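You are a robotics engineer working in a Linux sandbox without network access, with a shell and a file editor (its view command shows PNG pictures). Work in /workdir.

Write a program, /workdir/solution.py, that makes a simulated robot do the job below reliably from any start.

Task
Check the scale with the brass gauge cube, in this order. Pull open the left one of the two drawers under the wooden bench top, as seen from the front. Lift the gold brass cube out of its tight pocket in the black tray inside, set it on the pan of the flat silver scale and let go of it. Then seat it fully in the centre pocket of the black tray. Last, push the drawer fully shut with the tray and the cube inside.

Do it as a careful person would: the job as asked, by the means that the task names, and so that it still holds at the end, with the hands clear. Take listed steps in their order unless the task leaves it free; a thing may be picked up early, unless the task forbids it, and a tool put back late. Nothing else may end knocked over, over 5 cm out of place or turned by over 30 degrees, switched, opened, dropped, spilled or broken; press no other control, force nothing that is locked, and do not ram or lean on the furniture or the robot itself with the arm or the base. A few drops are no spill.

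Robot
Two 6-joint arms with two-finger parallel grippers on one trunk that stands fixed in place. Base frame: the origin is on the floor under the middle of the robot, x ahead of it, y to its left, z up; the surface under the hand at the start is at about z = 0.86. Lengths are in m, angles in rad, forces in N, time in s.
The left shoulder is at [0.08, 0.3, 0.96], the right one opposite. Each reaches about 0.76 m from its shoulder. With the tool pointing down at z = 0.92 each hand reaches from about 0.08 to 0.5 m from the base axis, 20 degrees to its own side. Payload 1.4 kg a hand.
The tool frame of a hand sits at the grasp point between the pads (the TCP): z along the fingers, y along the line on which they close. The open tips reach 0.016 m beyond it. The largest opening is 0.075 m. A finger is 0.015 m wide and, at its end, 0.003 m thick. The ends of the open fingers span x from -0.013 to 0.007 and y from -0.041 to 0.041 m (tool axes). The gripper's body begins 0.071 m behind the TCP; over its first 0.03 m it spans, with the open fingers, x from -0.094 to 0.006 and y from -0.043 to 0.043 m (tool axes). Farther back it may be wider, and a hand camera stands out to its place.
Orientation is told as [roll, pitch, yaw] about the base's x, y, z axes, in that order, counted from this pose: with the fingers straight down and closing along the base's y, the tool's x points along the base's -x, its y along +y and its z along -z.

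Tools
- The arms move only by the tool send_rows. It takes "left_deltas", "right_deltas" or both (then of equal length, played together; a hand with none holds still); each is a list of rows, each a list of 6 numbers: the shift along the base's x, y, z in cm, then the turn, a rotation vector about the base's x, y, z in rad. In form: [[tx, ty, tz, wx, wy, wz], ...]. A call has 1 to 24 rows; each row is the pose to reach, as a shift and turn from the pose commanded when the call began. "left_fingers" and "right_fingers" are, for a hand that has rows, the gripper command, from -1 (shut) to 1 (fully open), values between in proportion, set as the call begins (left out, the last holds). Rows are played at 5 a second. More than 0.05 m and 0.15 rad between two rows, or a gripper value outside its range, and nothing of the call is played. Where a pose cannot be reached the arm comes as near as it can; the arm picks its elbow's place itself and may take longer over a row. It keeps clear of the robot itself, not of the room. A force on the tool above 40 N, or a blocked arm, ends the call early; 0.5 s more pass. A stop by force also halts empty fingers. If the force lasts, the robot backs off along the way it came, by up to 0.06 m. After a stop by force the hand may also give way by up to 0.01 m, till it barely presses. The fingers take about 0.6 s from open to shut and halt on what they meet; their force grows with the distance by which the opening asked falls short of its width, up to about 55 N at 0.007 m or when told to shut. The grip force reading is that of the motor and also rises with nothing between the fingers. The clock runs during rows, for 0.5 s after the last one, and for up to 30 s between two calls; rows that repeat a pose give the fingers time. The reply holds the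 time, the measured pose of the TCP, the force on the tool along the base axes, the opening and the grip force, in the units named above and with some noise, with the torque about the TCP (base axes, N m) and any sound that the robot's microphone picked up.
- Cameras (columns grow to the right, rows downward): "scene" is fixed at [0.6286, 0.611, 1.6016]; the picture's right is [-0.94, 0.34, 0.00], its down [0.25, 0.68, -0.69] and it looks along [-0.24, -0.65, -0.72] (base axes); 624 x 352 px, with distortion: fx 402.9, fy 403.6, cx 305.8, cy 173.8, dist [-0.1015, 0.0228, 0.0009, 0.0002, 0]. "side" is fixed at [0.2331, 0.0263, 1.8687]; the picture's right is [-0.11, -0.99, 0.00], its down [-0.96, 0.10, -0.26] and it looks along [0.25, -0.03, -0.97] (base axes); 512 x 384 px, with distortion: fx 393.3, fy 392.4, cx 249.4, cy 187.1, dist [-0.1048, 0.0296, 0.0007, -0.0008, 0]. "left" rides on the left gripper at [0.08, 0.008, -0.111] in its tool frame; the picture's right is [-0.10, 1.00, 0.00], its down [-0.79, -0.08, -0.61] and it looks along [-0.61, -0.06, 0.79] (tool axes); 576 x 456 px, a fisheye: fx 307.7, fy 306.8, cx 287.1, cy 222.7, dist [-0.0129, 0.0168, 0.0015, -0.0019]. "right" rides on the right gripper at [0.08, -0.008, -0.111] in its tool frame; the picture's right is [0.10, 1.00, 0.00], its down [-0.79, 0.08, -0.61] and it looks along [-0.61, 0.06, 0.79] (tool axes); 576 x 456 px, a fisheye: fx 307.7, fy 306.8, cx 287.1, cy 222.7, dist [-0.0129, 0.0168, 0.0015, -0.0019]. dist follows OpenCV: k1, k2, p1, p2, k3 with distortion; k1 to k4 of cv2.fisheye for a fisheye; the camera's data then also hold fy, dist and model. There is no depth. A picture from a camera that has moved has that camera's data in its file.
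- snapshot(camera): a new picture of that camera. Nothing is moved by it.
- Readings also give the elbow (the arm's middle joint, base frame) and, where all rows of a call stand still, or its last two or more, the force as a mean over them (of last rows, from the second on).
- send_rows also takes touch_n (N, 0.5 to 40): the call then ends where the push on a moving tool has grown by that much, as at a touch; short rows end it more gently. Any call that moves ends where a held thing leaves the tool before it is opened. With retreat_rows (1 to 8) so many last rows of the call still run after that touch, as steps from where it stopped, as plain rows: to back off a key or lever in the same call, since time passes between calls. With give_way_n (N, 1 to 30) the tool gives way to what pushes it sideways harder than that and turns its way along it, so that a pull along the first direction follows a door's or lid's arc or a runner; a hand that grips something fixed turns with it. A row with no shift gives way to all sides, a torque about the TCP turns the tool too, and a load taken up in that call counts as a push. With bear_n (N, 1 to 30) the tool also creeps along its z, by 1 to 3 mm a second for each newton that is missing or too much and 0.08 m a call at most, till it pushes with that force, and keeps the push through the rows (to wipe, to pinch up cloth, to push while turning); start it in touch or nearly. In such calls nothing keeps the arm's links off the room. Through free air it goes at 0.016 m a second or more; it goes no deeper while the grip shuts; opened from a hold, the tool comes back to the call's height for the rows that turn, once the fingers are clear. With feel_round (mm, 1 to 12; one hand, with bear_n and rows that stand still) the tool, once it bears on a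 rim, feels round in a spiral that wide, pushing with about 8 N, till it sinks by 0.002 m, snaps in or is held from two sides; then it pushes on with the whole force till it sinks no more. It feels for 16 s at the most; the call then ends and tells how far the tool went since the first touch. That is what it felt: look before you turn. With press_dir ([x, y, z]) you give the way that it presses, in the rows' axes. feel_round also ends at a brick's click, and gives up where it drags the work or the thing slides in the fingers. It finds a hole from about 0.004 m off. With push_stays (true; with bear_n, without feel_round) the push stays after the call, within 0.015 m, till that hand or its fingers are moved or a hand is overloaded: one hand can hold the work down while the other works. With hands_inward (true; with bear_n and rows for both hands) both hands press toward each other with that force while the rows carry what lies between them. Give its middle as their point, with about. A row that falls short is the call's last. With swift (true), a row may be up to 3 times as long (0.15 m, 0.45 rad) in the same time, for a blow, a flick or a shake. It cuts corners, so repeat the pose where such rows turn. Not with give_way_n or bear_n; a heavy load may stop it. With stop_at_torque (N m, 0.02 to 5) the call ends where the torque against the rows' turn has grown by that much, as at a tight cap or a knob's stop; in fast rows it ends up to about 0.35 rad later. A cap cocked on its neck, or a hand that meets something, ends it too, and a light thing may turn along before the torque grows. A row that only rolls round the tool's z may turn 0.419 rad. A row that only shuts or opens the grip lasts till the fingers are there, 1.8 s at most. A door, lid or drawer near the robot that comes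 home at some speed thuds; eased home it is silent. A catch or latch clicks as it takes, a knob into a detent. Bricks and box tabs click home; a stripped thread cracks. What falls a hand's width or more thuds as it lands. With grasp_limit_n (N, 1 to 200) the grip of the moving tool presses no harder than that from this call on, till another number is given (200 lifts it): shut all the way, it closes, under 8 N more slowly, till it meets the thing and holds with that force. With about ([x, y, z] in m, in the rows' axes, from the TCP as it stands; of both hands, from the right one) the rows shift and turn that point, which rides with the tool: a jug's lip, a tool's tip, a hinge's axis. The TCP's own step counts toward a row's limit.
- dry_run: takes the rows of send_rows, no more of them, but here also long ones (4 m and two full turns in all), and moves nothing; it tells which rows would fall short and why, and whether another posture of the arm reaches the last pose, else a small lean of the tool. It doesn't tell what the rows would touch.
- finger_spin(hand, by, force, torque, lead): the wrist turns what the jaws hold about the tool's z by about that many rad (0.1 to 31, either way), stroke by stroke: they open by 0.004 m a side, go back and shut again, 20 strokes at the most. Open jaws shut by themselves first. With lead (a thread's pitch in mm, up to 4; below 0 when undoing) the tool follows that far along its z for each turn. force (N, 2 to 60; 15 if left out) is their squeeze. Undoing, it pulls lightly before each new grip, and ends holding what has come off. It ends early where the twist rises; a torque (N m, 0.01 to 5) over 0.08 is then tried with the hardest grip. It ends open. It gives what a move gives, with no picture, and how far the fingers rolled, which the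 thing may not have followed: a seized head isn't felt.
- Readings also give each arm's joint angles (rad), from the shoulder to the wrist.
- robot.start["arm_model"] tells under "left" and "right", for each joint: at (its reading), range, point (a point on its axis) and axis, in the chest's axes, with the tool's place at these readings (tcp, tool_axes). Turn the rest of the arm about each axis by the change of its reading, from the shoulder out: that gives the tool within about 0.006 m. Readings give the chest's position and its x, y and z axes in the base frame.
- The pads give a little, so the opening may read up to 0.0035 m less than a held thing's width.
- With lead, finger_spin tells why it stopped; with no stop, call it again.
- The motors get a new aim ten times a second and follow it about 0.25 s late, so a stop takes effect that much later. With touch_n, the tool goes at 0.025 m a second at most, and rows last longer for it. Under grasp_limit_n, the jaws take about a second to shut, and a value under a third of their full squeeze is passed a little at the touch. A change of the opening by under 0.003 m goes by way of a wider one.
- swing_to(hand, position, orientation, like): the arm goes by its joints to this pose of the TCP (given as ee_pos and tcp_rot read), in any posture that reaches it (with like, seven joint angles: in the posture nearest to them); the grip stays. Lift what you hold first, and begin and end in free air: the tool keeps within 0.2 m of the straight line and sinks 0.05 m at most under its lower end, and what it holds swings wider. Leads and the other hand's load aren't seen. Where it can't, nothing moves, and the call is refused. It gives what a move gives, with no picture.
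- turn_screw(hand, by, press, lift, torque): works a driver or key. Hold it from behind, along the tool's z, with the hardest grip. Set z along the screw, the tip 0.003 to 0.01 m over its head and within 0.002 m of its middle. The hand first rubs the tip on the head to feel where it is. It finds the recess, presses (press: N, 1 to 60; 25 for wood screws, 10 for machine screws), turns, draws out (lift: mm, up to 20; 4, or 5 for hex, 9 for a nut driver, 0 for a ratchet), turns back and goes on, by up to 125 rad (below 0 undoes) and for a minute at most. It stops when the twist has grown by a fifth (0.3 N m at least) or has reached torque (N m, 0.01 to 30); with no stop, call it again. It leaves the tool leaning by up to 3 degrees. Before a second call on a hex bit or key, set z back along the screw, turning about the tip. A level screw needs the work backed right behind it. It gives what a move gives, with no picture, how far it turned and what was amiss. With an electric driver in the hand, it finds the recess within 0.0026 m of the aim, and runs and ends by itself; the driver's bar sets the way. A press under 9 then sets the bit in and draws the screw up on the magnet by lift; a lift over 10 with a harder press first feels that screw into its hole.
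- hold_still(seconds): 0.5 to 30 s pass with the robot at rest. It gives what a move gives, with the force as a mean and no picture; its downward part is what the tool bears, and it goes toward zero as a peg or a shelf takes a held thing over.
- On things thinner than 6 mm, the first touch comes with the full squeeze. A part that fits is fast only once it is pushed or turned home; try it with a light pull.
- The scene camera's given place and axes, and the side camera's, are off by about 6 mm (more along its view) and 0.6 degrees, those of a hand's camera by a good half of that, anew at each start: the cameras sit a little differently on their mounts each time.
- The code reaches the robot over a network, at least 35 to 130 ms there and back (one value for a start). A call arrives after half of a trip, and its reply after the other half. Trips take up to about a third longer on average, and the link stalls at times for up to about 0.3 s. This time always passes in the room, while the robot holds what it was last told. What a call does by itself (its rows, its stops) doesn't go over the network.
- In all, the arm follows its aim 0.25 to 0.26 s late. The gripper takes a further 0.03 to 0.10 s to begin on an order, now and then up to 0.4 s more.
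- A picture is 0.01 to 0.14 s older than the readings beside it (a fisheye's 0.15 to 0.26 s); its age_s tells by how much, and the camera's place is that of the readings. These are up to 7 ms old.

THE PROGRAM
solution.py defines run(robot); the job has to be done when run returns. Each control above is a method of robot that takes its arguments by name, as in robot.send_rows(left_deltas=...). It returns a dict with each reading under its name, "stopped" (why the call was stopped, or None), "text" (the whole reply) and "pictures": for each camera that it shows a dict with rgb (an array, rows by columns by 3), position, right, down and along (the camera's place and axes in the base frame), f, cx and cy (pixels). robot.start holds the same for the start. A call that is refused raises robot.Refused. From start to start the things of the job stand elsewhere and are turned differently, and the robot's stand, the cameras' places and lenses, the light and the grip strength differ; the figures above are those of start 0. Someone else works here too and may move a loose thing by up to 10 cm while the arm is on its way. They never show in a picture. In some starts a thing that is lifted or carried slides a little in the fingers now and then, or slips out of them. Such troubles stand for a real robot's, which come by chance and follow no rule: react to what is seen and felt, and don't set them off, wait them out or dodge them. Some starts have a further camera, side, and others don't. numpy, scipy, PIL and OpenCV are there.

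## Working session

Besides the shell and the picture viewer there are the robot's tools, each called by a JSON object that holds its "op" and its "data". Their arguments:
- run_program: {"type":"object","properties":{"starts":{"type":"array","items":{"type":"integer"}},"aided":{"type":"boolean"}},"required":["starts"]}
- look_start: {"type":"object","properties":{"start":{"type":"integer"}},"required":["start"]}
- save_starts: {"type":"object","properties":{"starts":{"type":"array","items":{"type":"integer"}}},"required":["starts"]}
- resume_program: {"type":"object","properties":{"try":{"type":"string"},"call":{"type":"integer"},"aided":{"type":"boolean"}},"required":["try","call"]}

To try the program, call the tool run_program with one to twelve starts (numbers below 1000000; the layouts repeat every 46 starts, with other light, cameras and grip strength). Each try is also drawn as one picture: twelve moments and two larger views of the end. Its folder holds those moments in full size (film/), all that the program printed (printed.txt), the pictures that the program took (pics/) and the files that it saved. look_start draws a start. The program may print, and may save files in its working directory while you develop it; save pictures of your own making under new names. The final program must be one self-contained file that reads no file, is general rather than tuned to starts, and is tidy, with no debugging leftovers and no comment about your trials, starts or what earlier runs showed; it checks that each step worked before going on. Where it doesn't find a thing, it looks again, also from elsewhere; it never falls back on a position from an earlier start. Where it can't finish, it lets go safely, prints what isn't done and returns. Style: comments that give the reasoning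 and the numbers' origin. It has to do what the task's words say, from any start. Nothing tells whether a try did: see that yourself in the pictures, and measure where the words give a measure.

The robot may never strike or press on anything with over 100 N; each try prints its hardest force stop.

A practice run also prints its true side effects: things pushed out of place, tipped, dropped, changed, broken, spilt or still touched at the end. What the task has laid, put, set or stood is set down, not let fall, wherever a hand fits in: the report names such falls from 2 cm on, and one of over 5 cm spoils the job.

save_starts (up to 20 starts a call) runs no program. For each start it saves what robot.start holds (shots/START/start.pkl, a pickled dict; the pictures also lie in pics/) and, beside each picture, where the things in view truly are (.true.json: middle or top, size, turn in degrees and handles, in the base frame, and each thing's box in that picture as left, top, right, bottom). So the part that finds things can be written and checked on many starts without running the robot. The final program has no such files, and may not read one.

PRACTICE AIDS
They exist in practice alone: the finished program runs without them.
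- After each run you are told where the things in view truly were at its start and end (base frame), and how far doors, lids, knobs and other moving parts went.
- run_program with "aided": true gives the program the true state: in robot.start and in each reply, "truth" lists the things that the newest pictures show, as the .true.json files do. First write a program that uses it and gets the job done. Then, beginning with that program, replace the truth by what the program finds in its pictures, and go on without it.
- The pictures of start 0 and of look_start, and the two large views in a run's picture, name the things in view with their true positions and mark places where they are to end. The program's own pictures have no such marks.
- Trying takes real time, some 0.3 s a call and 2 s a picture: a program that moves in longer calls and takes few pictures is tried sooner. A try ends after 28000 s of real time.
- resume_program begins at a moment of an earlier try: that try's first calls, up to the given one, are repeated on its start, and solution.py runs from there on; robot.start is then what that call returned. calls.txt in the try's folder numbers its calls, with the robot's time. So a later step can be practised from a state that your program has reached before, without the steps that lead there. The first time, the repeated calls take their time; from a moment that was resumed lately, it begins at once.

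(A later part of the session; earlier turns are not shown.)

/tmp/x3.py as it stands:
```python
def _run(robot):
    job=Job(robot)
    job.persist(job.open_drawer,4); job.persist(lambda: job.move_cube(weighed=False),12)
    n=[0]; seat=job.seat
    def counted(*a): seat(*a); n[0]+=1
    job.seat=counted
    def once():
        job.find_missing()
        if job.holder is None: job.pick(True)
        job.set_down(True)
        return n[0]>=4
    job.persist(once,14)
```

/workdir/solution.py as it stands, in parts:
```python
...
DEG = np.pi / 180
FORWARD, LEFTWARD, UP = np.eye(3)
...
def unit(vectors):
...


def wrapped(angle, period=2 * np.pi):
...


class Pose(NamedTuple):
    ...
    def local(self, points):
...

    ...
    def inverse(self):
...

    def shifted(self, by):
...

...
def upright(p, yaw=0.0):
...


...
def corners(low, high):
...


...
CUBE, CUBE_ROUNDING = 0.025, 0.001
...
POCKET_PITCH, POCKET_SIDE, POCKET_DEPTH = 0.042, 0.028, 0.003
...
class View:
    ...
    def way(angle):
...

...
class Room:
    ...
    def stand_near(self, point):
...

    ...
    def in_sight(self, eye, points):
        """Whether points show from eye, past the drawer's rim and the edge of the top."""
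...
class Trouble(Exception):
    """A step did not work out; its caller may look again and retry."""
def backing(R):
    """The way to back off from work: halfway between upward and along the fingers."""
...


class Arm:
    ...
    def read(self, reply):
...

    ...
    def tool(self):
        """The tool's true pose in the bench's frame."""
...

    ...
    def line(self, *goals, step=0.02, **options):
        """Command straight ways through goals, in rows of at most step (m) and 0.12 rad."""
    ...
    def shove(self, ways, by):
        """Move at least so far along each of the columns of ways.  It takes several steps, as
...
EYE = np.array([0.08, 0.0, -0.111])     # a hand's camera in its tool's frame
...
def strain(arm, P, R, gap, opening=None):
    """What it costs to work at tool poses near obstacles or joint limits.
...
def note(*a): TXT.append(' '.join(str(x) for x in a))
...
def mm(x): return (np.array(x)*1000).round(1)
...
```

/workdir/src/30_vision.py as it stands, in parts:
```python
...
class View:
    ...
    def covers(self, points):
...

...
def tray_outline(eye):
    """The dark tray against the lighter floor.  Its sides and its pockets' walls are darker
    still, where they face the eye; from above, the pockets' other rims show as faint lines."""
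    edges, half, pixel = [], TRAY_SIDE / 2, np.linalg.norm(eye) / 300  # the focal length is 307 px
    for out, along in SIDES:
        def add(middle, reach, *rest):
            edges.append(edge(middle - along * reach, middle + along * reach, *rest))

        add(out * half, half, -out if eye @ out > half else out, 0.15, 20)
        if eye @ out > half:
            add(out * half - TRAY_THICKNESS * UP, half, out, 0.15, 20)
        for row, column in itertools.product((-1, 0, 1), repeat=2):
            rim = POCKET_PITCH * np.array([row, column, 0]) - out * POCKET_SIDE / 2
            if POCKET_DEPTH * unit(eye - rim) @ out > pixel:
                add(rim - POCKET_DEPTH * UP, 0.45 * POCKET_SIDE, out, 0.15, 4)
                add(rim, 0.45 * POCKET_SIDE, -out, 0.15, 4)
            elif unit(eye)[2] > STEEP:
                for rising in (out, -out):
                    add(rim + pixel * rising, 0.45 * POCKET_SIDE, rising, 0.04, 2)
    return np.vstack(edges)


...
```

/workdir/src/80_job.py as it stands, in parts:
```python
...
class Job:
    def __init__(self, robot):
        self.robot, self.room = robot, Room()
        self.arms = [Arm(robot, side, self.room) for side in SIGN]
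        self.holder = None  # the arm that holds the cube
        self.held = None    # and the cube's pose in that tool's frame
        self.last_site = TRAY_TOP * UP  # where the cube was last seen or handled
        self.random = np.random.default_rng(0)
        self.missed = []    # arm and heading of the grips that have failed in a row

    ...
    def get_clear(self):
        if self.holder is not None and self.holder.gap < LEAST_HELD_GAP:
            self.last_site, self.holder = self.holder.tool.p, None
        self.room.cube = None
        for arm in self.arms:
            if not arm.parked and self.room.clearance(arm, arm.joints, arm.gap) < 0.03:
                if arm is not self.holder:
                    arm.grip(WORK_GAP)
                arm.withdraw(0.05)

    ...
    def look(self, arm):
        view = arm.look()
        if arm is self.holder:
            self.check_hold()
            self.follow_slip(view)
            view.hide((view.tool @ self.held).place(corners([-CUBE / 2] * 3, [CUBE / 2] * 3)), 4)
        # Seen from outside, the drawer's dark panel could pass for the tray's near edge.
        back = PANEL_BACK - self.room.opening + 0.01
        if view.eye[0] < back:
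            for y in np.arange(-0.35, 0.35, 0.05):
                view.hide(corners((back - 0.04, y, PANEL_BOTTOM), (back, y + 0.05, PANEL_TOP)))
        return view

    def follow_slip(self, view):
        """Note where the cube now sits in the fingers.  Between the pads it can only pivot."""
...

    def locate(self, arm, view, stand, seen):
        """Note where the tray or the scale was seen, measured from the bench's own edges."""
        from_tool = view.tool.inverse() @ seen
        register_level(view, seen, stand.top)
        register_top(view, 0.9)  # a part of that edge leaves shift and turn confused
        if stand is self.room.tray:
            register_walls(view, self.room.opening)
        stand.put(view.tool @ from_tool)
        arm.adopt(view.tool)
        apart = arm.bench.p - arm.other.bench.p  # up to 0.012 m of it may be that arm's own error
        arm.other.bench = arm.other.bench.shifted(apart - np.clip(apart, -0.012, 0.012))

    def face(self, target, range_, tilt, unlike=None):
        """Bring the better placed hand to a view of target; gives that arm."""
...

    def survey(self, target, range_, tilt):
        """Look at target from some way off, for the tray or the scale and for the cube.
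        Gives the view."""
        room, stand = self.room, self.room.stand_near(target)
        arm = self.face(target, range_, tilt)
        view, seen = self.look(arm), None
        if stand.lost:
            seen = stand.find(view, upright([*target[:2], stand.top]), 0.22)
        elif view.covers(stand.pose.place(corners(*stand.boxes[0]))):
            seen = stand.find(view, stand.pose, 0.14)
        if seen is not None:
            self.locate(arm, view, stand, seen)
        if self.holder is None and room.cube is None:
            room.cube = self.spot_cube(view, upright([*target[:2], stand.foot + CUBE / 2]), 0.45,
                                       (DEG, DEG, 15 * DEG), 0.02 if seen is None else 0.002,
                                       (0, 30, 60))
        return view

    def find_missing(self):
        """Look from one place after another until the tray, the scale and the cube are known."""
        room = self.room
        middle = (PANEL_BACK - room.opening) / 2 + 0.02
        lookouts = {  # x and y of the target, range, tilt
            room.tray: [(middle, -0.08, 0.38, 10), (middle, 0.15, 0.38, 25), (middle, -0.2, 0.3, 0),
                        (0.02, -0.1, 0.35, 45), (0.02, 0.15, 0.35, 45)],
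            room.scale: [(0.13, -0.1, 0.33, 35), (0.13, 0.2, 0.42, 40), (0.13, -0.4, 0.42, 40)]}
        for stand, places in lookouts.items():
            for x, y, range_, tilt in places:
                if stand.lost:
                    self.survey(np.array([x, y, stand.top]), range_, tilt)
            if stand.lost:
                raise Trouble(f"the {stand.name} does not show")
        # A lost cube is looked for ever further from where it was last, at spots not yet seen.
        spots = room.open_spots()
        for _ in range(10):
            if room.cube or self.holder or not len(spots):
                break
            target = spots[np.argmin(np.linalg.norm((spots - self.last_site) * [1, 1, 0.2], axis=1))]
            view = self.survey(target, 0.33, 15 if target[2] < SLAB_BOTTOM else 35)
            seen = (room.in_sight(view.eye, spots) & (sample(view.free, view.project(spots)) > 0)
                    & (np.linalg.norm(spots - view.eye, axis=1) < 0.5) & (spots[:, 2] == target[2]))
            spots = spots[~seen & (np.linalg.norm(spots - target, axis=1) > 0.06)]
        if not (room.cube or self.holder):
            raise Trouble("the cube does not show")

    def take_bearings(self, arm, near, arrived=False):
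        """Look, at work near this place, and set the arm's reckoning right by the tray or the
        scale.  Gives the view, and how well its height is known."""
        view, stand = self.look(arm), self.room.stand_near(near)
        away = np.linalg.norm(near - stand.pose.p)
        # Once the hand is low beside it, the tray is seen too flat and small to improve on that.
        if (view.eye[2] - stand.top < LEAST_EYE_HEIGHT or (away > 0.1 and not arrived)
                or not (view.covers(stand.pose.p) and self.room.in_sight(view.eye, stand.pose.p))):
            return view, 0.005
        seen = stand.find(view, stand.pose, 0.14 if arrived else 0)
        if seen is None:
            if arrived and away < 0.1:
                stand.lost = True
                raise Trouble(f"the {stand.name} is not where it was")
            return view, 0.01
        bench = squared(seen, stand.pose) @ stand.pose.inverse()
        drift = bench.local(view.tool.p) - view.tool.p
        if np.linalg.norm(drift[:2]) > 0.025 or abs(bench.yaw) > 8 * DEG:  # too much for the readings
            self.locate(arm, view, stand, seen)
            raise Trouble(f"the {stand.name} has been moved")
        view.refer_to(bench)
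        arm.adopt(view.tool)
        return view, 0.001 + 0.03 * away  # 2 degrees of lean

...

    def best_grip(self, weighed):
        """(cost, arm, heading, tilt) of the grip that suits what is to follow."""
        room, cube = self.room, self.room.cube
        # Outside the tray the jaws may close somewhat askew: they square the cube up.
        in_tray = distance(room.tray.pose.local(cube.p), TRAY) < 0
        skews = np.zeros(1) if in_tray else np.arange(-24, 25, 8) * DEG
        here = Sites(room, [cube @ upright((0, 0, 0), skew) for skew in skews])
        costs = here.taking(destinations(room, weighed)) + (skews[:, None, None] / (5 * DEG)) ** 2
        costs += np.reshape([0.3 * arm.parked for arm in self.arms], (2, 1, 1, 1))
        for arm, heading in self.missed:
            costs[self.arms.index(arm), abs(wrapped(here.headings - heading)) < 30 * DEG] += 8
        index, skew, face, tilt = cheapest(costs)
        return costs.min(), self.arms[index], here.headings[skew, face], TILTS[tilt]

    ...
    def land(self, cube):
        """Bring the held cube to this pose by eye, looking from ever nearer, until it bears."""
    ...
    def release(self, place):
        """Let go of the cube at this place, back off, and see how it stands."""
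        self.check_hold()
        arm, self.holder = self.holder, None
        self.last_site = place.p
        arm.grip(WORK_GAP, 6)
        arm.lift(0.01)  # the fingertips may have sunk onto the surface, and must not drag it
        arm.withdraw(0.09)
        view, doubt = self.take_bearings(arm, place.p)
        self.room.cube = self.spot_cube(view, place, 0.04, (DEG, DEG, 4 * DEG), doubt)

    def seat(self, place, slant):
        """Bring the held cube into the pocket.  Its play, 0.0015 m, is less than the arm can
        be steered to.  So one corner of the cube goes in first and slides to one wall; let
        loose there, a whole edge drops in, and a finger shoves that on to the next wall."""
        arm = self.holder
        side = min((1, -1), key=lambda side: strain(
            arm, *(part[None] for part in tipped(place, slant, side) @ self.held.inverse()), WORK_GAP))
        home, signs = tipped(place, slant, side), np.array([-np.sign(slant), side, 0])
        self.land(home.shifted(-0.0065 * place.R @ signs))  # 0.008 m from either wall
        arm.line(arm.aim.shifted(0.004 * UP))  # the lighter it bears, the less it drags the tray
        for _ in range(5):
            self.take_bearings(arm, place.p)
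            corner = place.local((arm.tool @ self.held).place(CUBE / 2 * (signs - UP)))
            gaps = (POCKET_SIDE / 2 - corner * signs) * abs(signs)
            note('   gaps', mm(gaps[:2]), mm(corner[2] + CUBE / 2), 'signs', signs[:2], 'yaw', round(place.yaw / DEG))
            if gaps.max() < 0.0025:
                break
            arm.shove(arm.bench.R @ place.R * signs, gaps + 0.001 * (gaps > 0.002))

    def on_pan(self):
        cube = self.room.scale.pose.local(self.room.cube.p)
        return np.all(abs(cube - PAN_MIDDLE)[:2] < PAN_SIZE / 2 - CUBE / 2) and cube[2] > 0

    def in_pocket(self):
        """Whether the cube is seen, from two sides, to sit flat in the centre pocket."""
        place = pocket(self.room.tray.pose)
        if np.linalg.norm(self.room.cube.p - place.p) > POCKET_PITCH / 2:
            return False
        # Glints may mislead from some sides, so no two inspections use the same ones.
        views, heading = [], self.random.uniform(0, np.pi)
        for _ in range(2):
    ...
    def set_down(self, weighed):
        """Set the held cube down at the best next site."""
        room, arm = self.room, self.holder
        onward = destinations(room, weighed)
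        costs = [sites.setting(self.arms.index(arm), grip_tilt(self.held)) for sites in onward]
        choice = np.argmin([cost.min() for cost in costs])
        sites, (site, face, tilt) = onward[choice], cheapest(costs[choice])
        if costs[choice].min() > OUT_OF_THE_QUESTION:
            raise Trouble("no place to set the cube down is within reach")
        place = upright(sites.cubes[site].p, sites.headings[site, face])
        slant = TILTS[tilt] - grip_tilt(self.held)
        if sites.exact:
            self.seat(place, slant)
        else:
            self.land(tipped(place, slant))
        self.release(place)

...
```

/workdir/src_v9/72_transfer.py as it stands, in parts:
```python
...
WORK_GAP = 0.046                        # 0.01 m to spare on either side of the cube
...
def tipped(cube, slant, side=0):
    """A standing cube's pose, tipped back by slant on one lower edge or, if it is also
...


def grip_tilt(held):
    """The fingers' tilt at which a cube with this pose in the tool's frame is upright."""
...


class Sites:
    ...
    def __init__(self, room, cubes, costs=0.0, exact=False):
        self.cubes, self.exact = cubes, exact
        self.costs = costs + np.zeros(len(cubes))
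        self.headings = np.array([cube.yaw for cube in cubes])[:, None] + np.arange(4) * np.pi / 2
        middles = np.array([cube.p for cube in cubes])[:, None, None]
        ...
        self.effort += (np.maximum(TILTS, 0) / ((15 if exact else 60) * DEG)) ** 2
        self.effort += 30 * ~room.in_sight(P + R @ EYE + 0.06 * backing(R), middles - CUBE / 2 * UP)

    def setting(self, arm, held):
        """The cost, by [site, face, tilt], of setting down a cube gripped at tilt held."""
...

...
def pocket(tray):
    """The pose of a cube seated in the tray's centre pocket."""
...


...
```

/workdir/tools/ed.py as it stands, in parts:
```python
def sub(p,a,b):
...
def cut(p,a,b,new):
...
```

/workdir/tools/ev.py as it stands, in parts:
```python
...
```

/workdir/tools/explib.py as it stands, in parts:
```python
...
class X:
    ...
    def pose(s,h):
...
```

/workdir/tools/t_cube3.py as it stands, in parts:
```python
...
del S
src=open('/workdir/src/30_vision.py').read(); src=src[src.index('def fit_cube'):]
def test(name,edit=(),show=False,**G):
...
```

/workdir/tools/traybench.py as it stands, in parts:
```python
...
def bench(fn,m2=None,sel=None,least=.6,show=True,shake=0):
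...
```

```bash
cd /workdir && cat > /tmp/e.py <<'EOF'
exec(open('/workdir/tools/ed.py').read())
sub('30_vision.py','unit(eye)[2] > STEEP','unit(eye)[2] > 0.6')
cut('80_job.py',"        # Seen from outside, the drawer's dark panel","        return view\n\n    def follow_slip","")
sub('80_job.py','''    def locate(self, arm, view, stand, seen):''','''    def spot_stand(self, arm, view, stand, guess, span):
        """The pose of the tray or the scale, if it shows within span of guess.  The readings
        tell the hand's height to 0.02 m, so a fit that needs more than that is a false one."""
        seen = stand.find(view, guess, span)
        if seen is not None and abs(stand.top + seen.local(view.tool.p)[2] - arm.pose.p[2]) < 0.028:
            return seen
        return None

    def locate(self, arm, view, stand, seen):''')
cut('80_job.py','    def survey(self, target','        if self.holder is None and room.cube is None:','''    def survey(self, target, range_, tilt, again=True):
        """Look at target from some way off, for the tray or the scale and for the cube.
        Gives the view."""
        room, stand = self.room, self.room.stand_near(target)
        arm = self.face(target, range_, tilt)
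        view, seen, bulk = self.look(arm), None, corners(*stand.boxes[0])
        if stand.lost:
            seen = self.spot_stand(arm, view, stand, upright([*target[:2], stand.top]), 0.22)
            if again and seen is not None and not view.covers(seen.place(bulk)):
                return self.survey(np.array([*seen.p[:2], stand.top]), range_, tilt, False)
        elif view.covers(stand.pose.place(bulk)):
            seen = self.spot_stand(arm, view, stand, stand.pose, 0.14)
        if seen is not None:
            self.locate(arm, view, stand, seen)
''')
sub('80_job.py','''            for x, y, range_, tilt in places:
''','''            if stand.pose is not None:  # first where it was last seen
                places.insert(0, (*stand.pose.p[:2], 0.3, places[0][3]))
            for x, y, range_, tilt in places:
''')
sub('80_job.py','seen = stand.find(view, stand.pose, 0.14 if arrived else 0)','seen = self.spot_stand(arm, view, stand, stand.pose, 0.14 if arrived else 0)')
sub('80_job.py','''    def best_grip(self, weighed):''','''    def shunning(self, arm, sites):
        """A cost, by [site, face, tilt], for headings at which this arm has just failed."""
        return sum(5 * (abs(wrapped(sites.headings[..., None] - heading)) < 30 * DEG)
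                   for failed, heading in self.missed if failed is arm)

    def best_grip(self, weighed):''')
cut('80_job.py','        costs += np.reshape([0.3 * arm.parked','        index, skew, face, tilt =','''        for index, arm in enumerate(self.arms):
            costs[index] += 0.3 * arm.parked + self.shunning(arm, here)
''')
sub('80_job.py','''        costs = [sites.setting(self.arms.index(arm), grip_tilt(self.held)) for sites in onward]
''','''        costs = [sites.setting(self.arms.index(arm), grip_tilt(self.held)) + self.shunning(arm, sites)
                 for sites in onward]
''')
sub('80_job.py','''        if sites.exact:
            self.seat(place, slant)
''','''        self.missed.append((arm, place.yaw))
        if sites.exact:
            place = self.seat(place, slant)
''')
sub('80_job.py','''        arm, self.holder = self.holder, None
        self.last_site = place.p
''','''        arm, self.holder, self.missed = self.holder, None, []
        self.last_site = place.p
''')
sub('80_job.py','''            self.last_site, self.holder = self.holder.tool.p, None
''','''            self.last_site, self.holder, self.missed = self.holder.tool.p, None, []
''')
sub('80_job.py','# arm and heading of the grips that have failed in a row','# arm and heading of the approaches that have failed in a row')
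cut('80_job.py','    def seat(self, place, slant):','    def on_pan(self):','''    def seat(self, place, slant):
        """Bring the held cube into the pocket.  Its play, 0.0015 m, is less than the arm can
        be steered to.  So one corner of the cube goes in first, and slides into a corner of
        the pocket; let go there, it rocks flat.  Gives the place, which the loose tray takes
        along as it gives way."""
        arm, tray = self.holder, self.room.tray
        side = min((1, -1), key=lambda side: strain(
            arm, *(part[None] for part in tipped(place, slant, side) @ self.held.inverse()), WORK_GAP))
        signs = np.array([-np.sign(slant), side, 0])
        self.land(tipped(place, slant, side).shifted(-0.0065 * place.R @ signs))  # 0.008 m from the walls
        arm.line(arm.aim.shifted(0.004 * UP))  # the lighter it bears, the less it drags the tray
        for _ in range(6):
            before = arm.bench
            view, doubt = self.take_bearings(arm, place.p)
            # Here a drift of the bearings is the tray's own.
            drift = before.local(arm.bench.p) * [1, 1, 0]
            arm.bench = arm.bench.shifted(-before.R @ drift)
            tray.pose, place = tray.pose.shifted(drift), place.shifted(drift)
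            corner = place.local((arm.tool @ self.held).place(CUBE / 2 * (signs - UP)))
            note('   gaps', mm((POCKET_SIDE / 2 - corner * signs)[:2]), mm(corner[2] + CUBE / 2), 'signs', signs[:2], 'yaw', round(place.yaw / DEG))
            if corner[2] + CUBE / 2 - doubt > POCKET_DEPTH / 2:
                raise Trouble("the cube's corner is not in the pocket")
            # Once it meets one wall, a slanting push would only drag the tray along.
            gaps = (POCKET_SIDE / 2 + doubt - corner * signs) * abs(signs)
            if gaps.max() < 0.0035:
                break
            arm.shove(arm.bench.R @ place.R * signs, gaps * (gaps > 0.003))
        return place

''')
sub('80_job.py','view, doubt = self.take_bearings(arm, place.p)\n            # Here','_, doubt = self.take_bearings(arm, place.p)\n            # Here')
sub('72_transfer.py','''        self.effort += 30 * ~room.in_sight(P + R @ EYE + 0.06 * backing(R), middles - CUBE / 2 * UP)
''','''        # The drawer's rim must not hide the cube, and had better not hide what is round it.
        feet, eyes = middles - CUBE / 2 * UP, P + R @ EYE + 0.06 * backing(R)
        around = feet[..., None, :] + corners((-0.06, -0.06, 0), (0.06, 0.06, 0))
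        self.effort += (30 * ~room.in_sight(eyes, feet)
                        + 4 * np.mean(~room.in_sight(eyes[..., None, :], around), -1))
''')
EOF
python3 /tmp/e.py; grep -h gaps runs/041*/log.txt | awk '{print $(NF-5)}' | tr '\n' ' '; sh build.sh; sed -i 's/def counted(\*a): seat(\*a); n\[0\]+=1/def counted(*a): r=seat(*a); n[0]+=1; return r/; s/>=4/>=3/' /tmp/x3.py; cat /tmp/x3.py >> solution.py
```

```text
0.8 0.5 0.6 0.4 -0.1 -0.1 -0.2 0.2 -0.5 -0.5 0.5 0.0 -1.6 -1.8 -0.3 0.2 -0.2 0.4 -0.9 -0.6 -0.6 -0.1 -0.5 -0.2 -0.4 -0.4 -0.6 -0.3 -0.7 -0.3 -0.6 -0.7 -0.5 -0.4 -0.5 -0.6 -0.7 -0.6 -0.7 -0.7 -0.6 -0.8 
```

{"op": "run_program", "data": {"starts": [38,41,35,17,7,2], "aided": true}}

```text
start 38: the program ran to its end; ended at 532 s after 330 calls; force stops 0; side effects: none; picture: runs/042_start38/film.png
truly, at the start (base frame, m): left inspection bench drawer middle [0.819, 0.184, 0.737], slid to 0.0 (shut 0.0, open 0.445); parts scale pan top [0.768, 0.0, 0.878], turned -90.0 degrees; hand brush middle [0.68, -0.43, 0.899], turned -87.0 degrees; parts scale tare button middle [0.664, -0.055, 0.879], slid to -0.0 (shut 0.0, open 0.002)
truly, at the end (base frame, m): left inspection bench drawer middle [0.44, 0.184, 0.737], slid to 0.3794 (shut 0.0, open 0.445); brass cube middle [0.385, -0.066, 0.727], turned 93.0 degrees; parts scale pan top [0.768, 0.0, 0.878], turned -90.0 degrees; black sample tray middle centre pocket top [0.383, -0.065, 0.715], turned -86.0 degrees; steel cube middle [0.337, -0.025, 0.727], turned -86.0 degrees; plastic cube middle [0.424, -0.019, 0.727], turned -86.0 degrees; black sample tray middle [0.383, -0.065, 0.712], turned -86.0 degrees; parts scale tare button middle [0.664, -0.055, 0.879],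 slid to -0.0 (shut 0.0, open 0.002); parts scale middle [0.75, 0.0, 0.869], turned -90.0 degrees
truly, parts that move: left inspection bench drawer slides from 0 (shut) to 445 (open) mm: 0 at the start, 0 to 379.5 on the way, 379.4 at the end; parts scale tare button slides from 0 (shut) to 2 (open) mm: -0 at the start, -0 to -0 on the way, -0 at the end; press ram slides from 0 (shut) to 38 (open) mm: -0 at the start, -0 to -0 on the way, -0 at the end; press lever turns from 0 (shut) to 90 (open) degrees: -0 at the start, -0 to -0 on the way, -0 at the end
#31 Setback: the cube is not where it was.
#43 Setback: the cube is not where it was.
#86 Setback: the cube is not where it was.

start 41: the program ran to its end; ended at 459 s after 292 calls; force stops 0; side effects: none; picture: runs/042_start41/film.png
truly, at the start (base frame, m): left inspection bench drawer middle [0.819, 0.084, 0.737], slid to 0.0 (shut 0.0, open 0.445); parts scale pan top [0.768, -0.1, 0.878], turned -90.0 degrees; parts scale tare button middle [0.664, -0.155, 0.879], slid to -0.0 (shut 0.0, open 0.002); blue cube tray middle [0.74, 0.15, 0.865], turned -90.0 degrees; hand brush middle [0.68, -0.53, 0.899], turned -87.0 degrees; parts scale middle [0.75, -0.1, 0.869], turned -90.0 degrees
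truly, at the end (base frame, m): left inspection bench drawer middle [0.475, 0.084, 0.737], slid to 0.3443 (shut 0.0, open 0.445); brass cube middle [0.506, -0.057, 0.727], turned 89.0 degrees; parts scale pan top [0.768, -0.1, 0.878], turned -90.0 degrees; black sample tray middle centre pocket top [0.507, -0.058, 0.715], turned -91.0 degrees; steel cube middle [0.466, -0.015, 0.727], turned -91.0 degrees; black sample tray middle [0.507, -0.058, 0.712], turned -91.0 degrees; plastic cube middle [0.55, -0.017, 0.727], turned -91.0 degrees; parts scale tare button middle [0.664, -0.155, 0.879], slid to -0.0 (shut 0.0, open 0.002); parts scale middle [0.75, -0.1, 0.869], turned -90.0 degrees; blue cube tray middle [0.74, 0.15, 0.865], turned -90.0 degrees
truly, parts that move: left inspection bench drawer slides from 0 (shut) to 445 (open) mm: 0 at the start, 0 to 344.3 on the way, 344.3 at the end; parts scale tare button slides from 0 (shut) to 2 (open) mm: -0 at the start, -0 to -0 on the way, -0 at the end; press ram slides from 0 (shut) to 38 (open) mm: -0 at the start, -0 to -0 on the way, -0 at the end; press lever turns from 0 (shut) to 90 (open) degrees: -0 at the start, -0 to -0 on the way, -0 at the end
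#74 Setback: the cube has slipped out of the fingers.

start 35: the program ran to its end; ended at 389 s after 260 calls; force stops 0; side effects: none; picture: runs/042_start35/film.png
truly, at the start (base frame, m): left inspection bench drawer middle [0.816, -0.131, 0.737], slid to 0.0 (shut 0.0, open 0.445); parts scale pan top [0.649, -0.225, 0.878], turned -135.0 degrees; parts scale tare button middle [0.537, -0.19, 0.879], slid to -0.0 (shut 0.0, open 0.002); hand brush middle [0.283, -0.467, 0.899], turned -132.0 degrees; parts scale middle [0.636, -0.212, 0.869], turned -135.0 degrees; inspection card middle [0.502, -0.601, 0.86], turned -131.0 degrees; right inspection bench drawer middle [0.315, -0.632, 0.737], slid to 0.0 (shut 0.0, open 0.445)
truly, at the end (base frame, m): left inspection bench drawer middle [0.532, 0.152, 0.737], slid to 0.4007 (shut 0.0, open 0.445); brass cube middle [0.465, 0.111, 0.727], turned -134.0 degrees; parts scale pan top [0.649, -0.225, 0.878], turned -135.0 degrees; black sample tray middle centre pocket top [0.465, 0.113, 0.715], turned -134.0 degrees; plastic cube middle [0.524, 0.113, 0.727], turned -135.0 degrees; black sample tray middle [0.465, 0.113, 0.712], turned -134.0 degrees; steel cube middle [0.463, 0.173, 0.727], turned -134.0 degrees; hand brush middle [0.283, -0.467, 0.899], turned -132.0 degrees; parts scale tare button middle [0.537, -0.19, 0.879], slid to -0.0 (shut 0.0, open 0.002); parts scale middle [0.636, -0.212, 0.869], turned -135.0 degrees; blue cube tray middle [0.806, -0.028, 0.865], turned -135.0 degrees; inspection card middle [0.502, -0.601, 0.86], turned -131.0 degrees; right inspection bench drawer middle [0.315, -0.632, 0.737], slid to 0.0 (shut 0.0, open 0.445); microfibre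 cloth middle [0.096, -0.777, 0.863]; reject dish middle [0.431, -0.757, 0.881], turned -135.0 degrees
truly, parts that move: left inspection bench drawer slides from 0 (shut) to 445 (open) mm: 0 at the start, 0 to 400.9 on the way, 400.7 at the end; parts scale tare button slides from 0 (shut) to 2 (open) mm: -0 at the start, -0 to -0 on the way, -0 at the end; right inspection bench drawer slides from 0 (shut) to 445 (open) mm: 0 at the start, 0 to 0 on the way, 0 at the end; press ram slides from 0 (shut) to 38 (open) mm: -0 at the start, -0 to -0 on the way, -0 at the end; press lever turns from 0 (shut) to 90 (open) degrees: -0 at the start, -0 to -0 on the way, -0 at the end
#41 Setback: the scale has been moved.
#85 Setback: the cube has slipped out of the fingers.
#89 Setback: the scale has been moved.

start 17: the program ran to its end; ended at 414 s after 264 calls; force stops 0; side effects: none; picture: runs/042_start17/film.png
truly, at the start (base frame, m): left inspection bench drawer middle [0.869, 0.034, 0.737], slid to 0.0 (shut 0.0, open 0.445); parts scale pan top [0.818, -0.15, 0.878], turned -90.0 degrees; parts scale tare button middle [0.714, -0.205, 0.879], slid to -0.0 (shut 0.0, open 0.002)
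truly, at the end (base frame, m): left inspection bench drawer middle [0.46, 0.034, 0.737], slid to 0.4097 (shut 0.0, open 0.445); brass cube middle [0.413, -0.108, 0.727], turned -180.0 degrees; parts scale pan top [0.818, -0.15, 0.878], turned -90.0 degrees; black sample tray middle centre pocket top [0.412, -0.109, 0.715], turned -87.0 degrees; plastic cube middle [0.453, -0.063, 0.727], turned -87.0 degrees; black sample tray middle [0.412, -0.109, 0.712], turned -87.0 degrees; steel cube middle [0.368, -0.069, 0.727], turned -87.0 degrees; parts scale tare button middle [0.714, -0.205, 0.879], slid to -0.0 (shut 0.0, open 0.002); parts scale middle [0.8, -0.15, 0.869], turned -90.0 degrees; blue cube tray middle [0.79, 0.1, 0.865], turned -90.0 degrees
truly, parts that move: left inspection bench drawer slides from 0 (shut) to 445 (open) mm: 0 at the start, 0 to 410 on the way, 409.7 at the end; parts scale tare button slides from 0 (shut) to 2 (open) mm: -0 at the start, -0 to -0 on the way, -0 at the end; press ram slides from 0 (shut) to 38 (open) mm: -0 at the start, -0 to -0 on the way, -0 at the end

start 7: the program ran to its end; ended at 356 s after 225 calls; force stops 0; side effects: none; picture: runs/042_start7/film.png
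truly, at the start (base frame, m): left inspection bench drawer middle [0.869, 0.334, 0.737], slid to 0.0 (shut 0.0, open 0.445); parts scale pan top [0.818, 0.15, 0.878], turned -90.0 degrees; hand brush middle [0.73, -0.28, 0.899], turned -87.0 degrees
truly, at the end (base frame, m): left inspection bench drawer middle [0.447, 0.334, 0.737], slid to 0.4227 (shut 0.0, open 0.445); brass cube middle [0.534, 0.197, 0.727], turned -91.0 degrees; parts scale pan top [0.818, 0.15, 0.878], turned -90.0 degrees; black sample tray middle centre pocket top [0.535, 0.196, 0.715], turned -91.0 degrees; steel cube middle [0.493, 0.241, 0.727], turned -91.0 degrees; plastic cube middle [0.578, 0.237, 0.727], turned -92.0 degrees; black sample tray middle [0.535, 0.196, 0.712], turned -91.0 degrees; parts scale tare button middle [0.714, 0.095, 0.879], slid to -0.0 (shut 0.0, open 0.002); parts scale middle [0.8, 0.15, 0.869], turned -90.0 degrees; blue cube tray middle [0.79, 0.4, 0.865], turned -90.0 degrees
truly, parts that move: left inspection bench drawer slides from 0 (shut) to 445 (open) mm: 0 at the start, 0 to 423 on the way, 422.7 at the end; parts scale tare button slides from 0 (shut) to 2 (open) mm: -0 at the start, -0 to -0 on the way, -0 at the end; press ram slides from 0 (shut) to 38 (open) mm: -0 at the start, -0 to -0 on the way, -0 at the end; press lever turns from 0 (shut) to 90 (open) degrees: -0 at the start, -0 to -0 on the way, -0 at the end

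start 2: the program ran to its end; ended at 323 s after 198 calls; force stops 0; side effects: bench drawer1 is still touched; picture: runs/042_start2/film.png
truly, at the start (base frame, m): left inspection bench drawer middle [0.78, -0.308, 0.737], slid to 0.0 (shut 0.0, open 0.445); parts scale pan top [0.614, -0.402, 0.878], turned -135.0 degrees; parts scale tare button middle [0.501, -0.367, 0.879], slid to -0.0 (shut 0.0, open 0.002); parts scale middle [0.601, -0.389, 0.869], turned -135.0 degrees; hand brush middle [0.247, -0.644, 0.899], turned -132.0 degrees
truly, at the end (base frame, m): left inspection bench drawer middle [0.512, -0.039, 0.737], slid to 0.3797 (shut 0.0, open 0.445); brass cube middle [0.477, -0.208, 0.727], turned -43.0 degrees; parts scale pan top [0.614, -0.402, 0.878], turned -135.0 degrees; black sample tray middle centre pocket top [0.478, -0.208, 0.715], turned -135.0 degrees; steel cube middle [0.477, -0.147, 0.727], turned -135.0 degrees; black sample tray middle [0.478, -0.208, 0.712], turned -135.0 degrees; plastic cube middle [0.538, -0.209, 0.727], turned -135.0 degrees; parts scale middle [0.601, -0.389, 0.869], turned -135.0 degrees; blue cube tray middle [0.771, -0.205, 0.865], turned -135.0 degrees
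truly, parts that move: left inspection bench drawer slides from 0 (shut) to 445 (open) mm: 0 at the start, 0 to 380 on the way, 379.7 at the end; parts scale tare button slides from 0 (shut) to 2 (open) mm: -0 at the start, -0 to -0 on the way, -0 at the end; press ram slides from 0 (shut) to 38 (open) mm: -0 at the start, -0 to -0 on the way, -0 at the end; press lever turns from 0 (shut) to 90 (open) degrees: -0 at the start, -0 to -0 on the way, -0 at the end
```

```bash
cd /workdir && python3 tools/slides.py 042; python3 tools/ev.py 042_start38 | cut -c1-200 | head -40; tail -12 runs/042_start2/log.txt | cut -c1-200; grep 'grip cost' runs/042_start2/log.txt
```

```text
17 187 r [8.5,9.9]-5,-3 [4.0,0.7]5,2 [0.3,0.6]5,7 spring 5,3,-2 => 1,1,12 y-2 drag 3,3 OK
17 223 r [8.8,7.1]-2,-4 [1.9,0.6]4,4 spring 4,4,-3 => 1,1,12 y0 drag 1,0 OK
17 263 r [8.6,8.3]-3,-4 [2.7,0.9]5,4 [1.7,0.8]4,4 spring 3,4,-3 => 1,1,12 y-3 drag 4,5 OK
2 119 r [7.4,7.0]1,-3 [-1.1,2.6]-3,6 [-1.4,1.9]-4,6 spring 0,3,0 => 1,-1,12 y-2 drag -10,4 OK
2 156 r [8.0,11.2]6,-2 [1.2,1.9]-3,4 spring 1,3,-1 => -1,-1,12 y0 drag -1,1 OK
2 197 r [8.2,11.3]6,-3 [1.2,3.5]-3,4 [0.1,1.0]-6,6 spring -3,4,-3 => -1,-1,12 y2 drag -2,2 OK
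35 175 l [8.7,9.9]5,-2 [1.0,1.2]-5,5 spring 1,1,1 => 0,0,12 y1 drag -4,2 OK
35 216 l [8.1,8.2]-3,3 [4.4,1.0]5,-1 [0.8,1.1]4,-4 spring 0,2,1 => 1,-1,12 y1 drag 4,-4 OK
35 259 l [8.9,8.9]-3,6 [5.4,1.2]4,0 [1.1,1.2]4,-4 spring 0,1,0 => 1,-1,12 y0 drag 5,-4 OK
38 239 l [12.1,4.7]0,-5 [3.1,0.8]4,4 [0.4,0.8]4,7 spring -2,-1,0 => 0,0,12 y0 drag 1,2 OK
38 285 r [8.7,11.0]6,-3 [-0.1,3.9]-3,6 [-0.1,2.6]-3,6 [0.1,1.3]-5,6 spring -3,2,-1 => 1,1,12 y0 drag -16,4 OK
38 329 r [9.1,9.8]5,-4 [0.0,3.5]-2,6 [-0.1,2.4]-5,6 [-0.1,1.4]-5,6 spring -2,2,-1 => 2,-1,12 y-1 drag -18,6 OK
41 197 r [2.8,11.0]6,0 [-1.9,4.6]-2,5 [-2.1,1.7]-5,5 spring -6,0,-3 => -1,1,12 y0 drag -5,2 OK
41 240 r [4.0,12.5]7,-1 [-2.0,3.7]-3,5 [-1.8,1.5]-6,5 spring -7,-1,-4 => -2,0,12 y0 drag -8,2 OK
41 291 r [5.3,11.9]7,-1 [-1.8,4.5]-2,6 [-1.6,1.3]-6,6 spring -7,1,-3 => -1,1,12 y0 drag -7,3 OK
7 138 l [9.0,14.8]9,-4 [4.4,0.8]-5,2 [0.9,0.8]-5,6 spring -4,3,-3 => 0,0,12 y1 drag -7,6 OK
7 181 l [10.7,14.9]10,-6 [4.8,0.8]-5,1 [2.2,0.8]-5,4 spring -4,4,-1 => -1,1,12 y1 drag -5,5 OK
7 224 l [9.0,14.5]10,-4 [4.2,0.8]-5,2 [0.4,0.7]-5,5 spring -4,4,-2 => -1,1,12 y0 drag -2,2 OK
18 of 18
== 042_start38
4 bench err [2. -4. 0.] yaw 0.0 lean [0. 0. 0.]
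7 handle err [1. -4. -14.] yaw 0.0 lean [-2.7 -0.5 -0.3]
10 handle err [6. -7. -14.] yaw 0.0 lean [-2.3 -3.5 0.7]
21 survey opening 0.374 true 0.3793 tray (([-217.8 -260. ]) 2) scale None ['err [-19. 3. 9.] yaw 0.0 lean [-4.4 -1.5 -0.9]']
23 survey opening 0.374 true 0.3793 tray (([-217.8 -260. ]) 2) scale [130. -187.3] ['err [-7. 3. 2.] yaw 0.0 lean [-3.3 -3. -0.3]']
23 grip cost 22.0 left heading -87 tilt 52 opening 0.374
23 grip cost 21.3 left heading -87 tilt 52 opening 0.443
23 grip cost 24.6 left heading -87 tilt 52 opening 0.324
23 grip cost 25.7 left heading -87 tilt 52 opening 0.274
23 grip cost 22.0 left heading -87 tilt 52 opening 0.374
31 PRINT Setback: the cube is not where it was.
35 survey opening 0.374 true 0.3793 tray (([-213.9 -262. ]) 2) scale [130. -187.3] ['err [-2. 11. -5.] yaw 0.0 lean [-2.7 -0.1 -1.6]']
35 grip cost 30.7 left heading -87 tilt 52 opening 0.374
35 grip cost 28.8 left heading -87 tilt 52 opening 0.443
35 grip cost 30.2 left heading -87 tilt 52 opening 0.324
35 grip cost 33.1 left heading -87 tilt 52 opening 0.274
43 PRINT Setback: the cube is not where it was.
47 survey opening 0.374 true 0.3793 tray (([-209.  -262.2]) 2) scale [130. -187.3] ['err [4. 9. -5.] yaw 0.0 lean [-3. -0.6 -1.9]']
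86 PRINT Setback: the cube is not where it was.
88 survey opening 0.374 true 0.3792 tray (([-207.5 -264.5]) 3) scale [130. -187.3] ['err [-4. 6. 6.] yaw 0.0 lean [-3.2 -1.8 -2. ]']
#235 l grip<release<set_down p=[0.4182 -0.0717 0.7515] F=[-4.3 1.2 0.7] gap=0.0457/0.2 ["left hand out of reach approached as far as the arm can: row 1 (row 1: the arm can't take that pose f
#191 t=313.6 r shove<seat<counted n=2 d=[-2.9  2.8  0. ] p=[0.4774, -0.1908, 0.7479] F=[3.2, -0.7, 2.9] gap=0.0247/36.8  
#192 snap right take_bearings<seat<counted TRUE cube rel [-5.7  5.7 19. ] yaw 1.0 tilt 25
   bearings drift [-0.2  2.8  0. ] lean [1.4 0.4 0.8]  held [-4.7  5.9 18.2] yaw -2.2 lean [-13.1  17.9]
   gaps [0.1 1. ] -0.1 signs [1. 1.] yaw 91
#193 t=316.9 r grip<release<set_down n=6 d=[0. 0. 0.] p=[0.474, -0.1871, 0.7451] F=[-0.1, -0.5, 1.1] gap=0.046/0.9  
#194 t=318.1 r lift<release<set_down n=3 d=[4.4 1.8 9.5] p=[0.4748, -0.1865, 0.746] F=[7.0, 1.7, -1.2] gap=0.0456/0.4  
#195 t=319.2 r lift<release<set_down n=2 d=[3.8 1.6 8.8] p=[0.4763, -0.1832, 0.7505] F=[3.8, 0.1, -1.5] gap=0.0456/0.1  
#196 t=320.2 r lift<release<set_down n=2 d=[2.4 1.  5.8] p=[0.4775, -0.1815, 0.7543] F=[2.3, 0.2, -2.9] gap=0.0456/0.1  
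#197 t=322.8 r withdraw<release<set_down n=10 d=[-7.7  5.7 89.5] p=[0.4694, -0.1746, 0.843] F=[-0.1, -0.1, -2.7] gap=0.0456/0.0  
#198 snap right take_bearings<release<set_down TRUE cube rel [-0.7 -0.7 12. ] yaw 2.0 tilt 0
   bearings drift [-0.8 -2.9  2. ] lean [ 2.  -0.8  0.5]  
   spot [-0.   0.6 12. ] yaw 2.0 lean [-0.9  0.1]
   grip cost 20.7 right heading 0 tilt 40 opening 0.335
   grip cost 20.7 right heading 0 tilt 40 opening 0.335
   grip cost 2.7 right heading 0 tilt 32 opening 0.388
   grip cost 1276.2 right heading 0 tilt 56 opening 0.285
   grip cost 2718.9 right heading 0 tilt 60 opening 0.235
   grip cost 3.7 right heading -2 tilt 32 opening 0.380
   grip cost 3.4 right heading 29 tilt 36 opening 0.380
   grip cost 1.2 right heading 89 tilt 16 opening 0.380
   grip cost 0.4 right heading 92 tilt 20 opening 0.380
```

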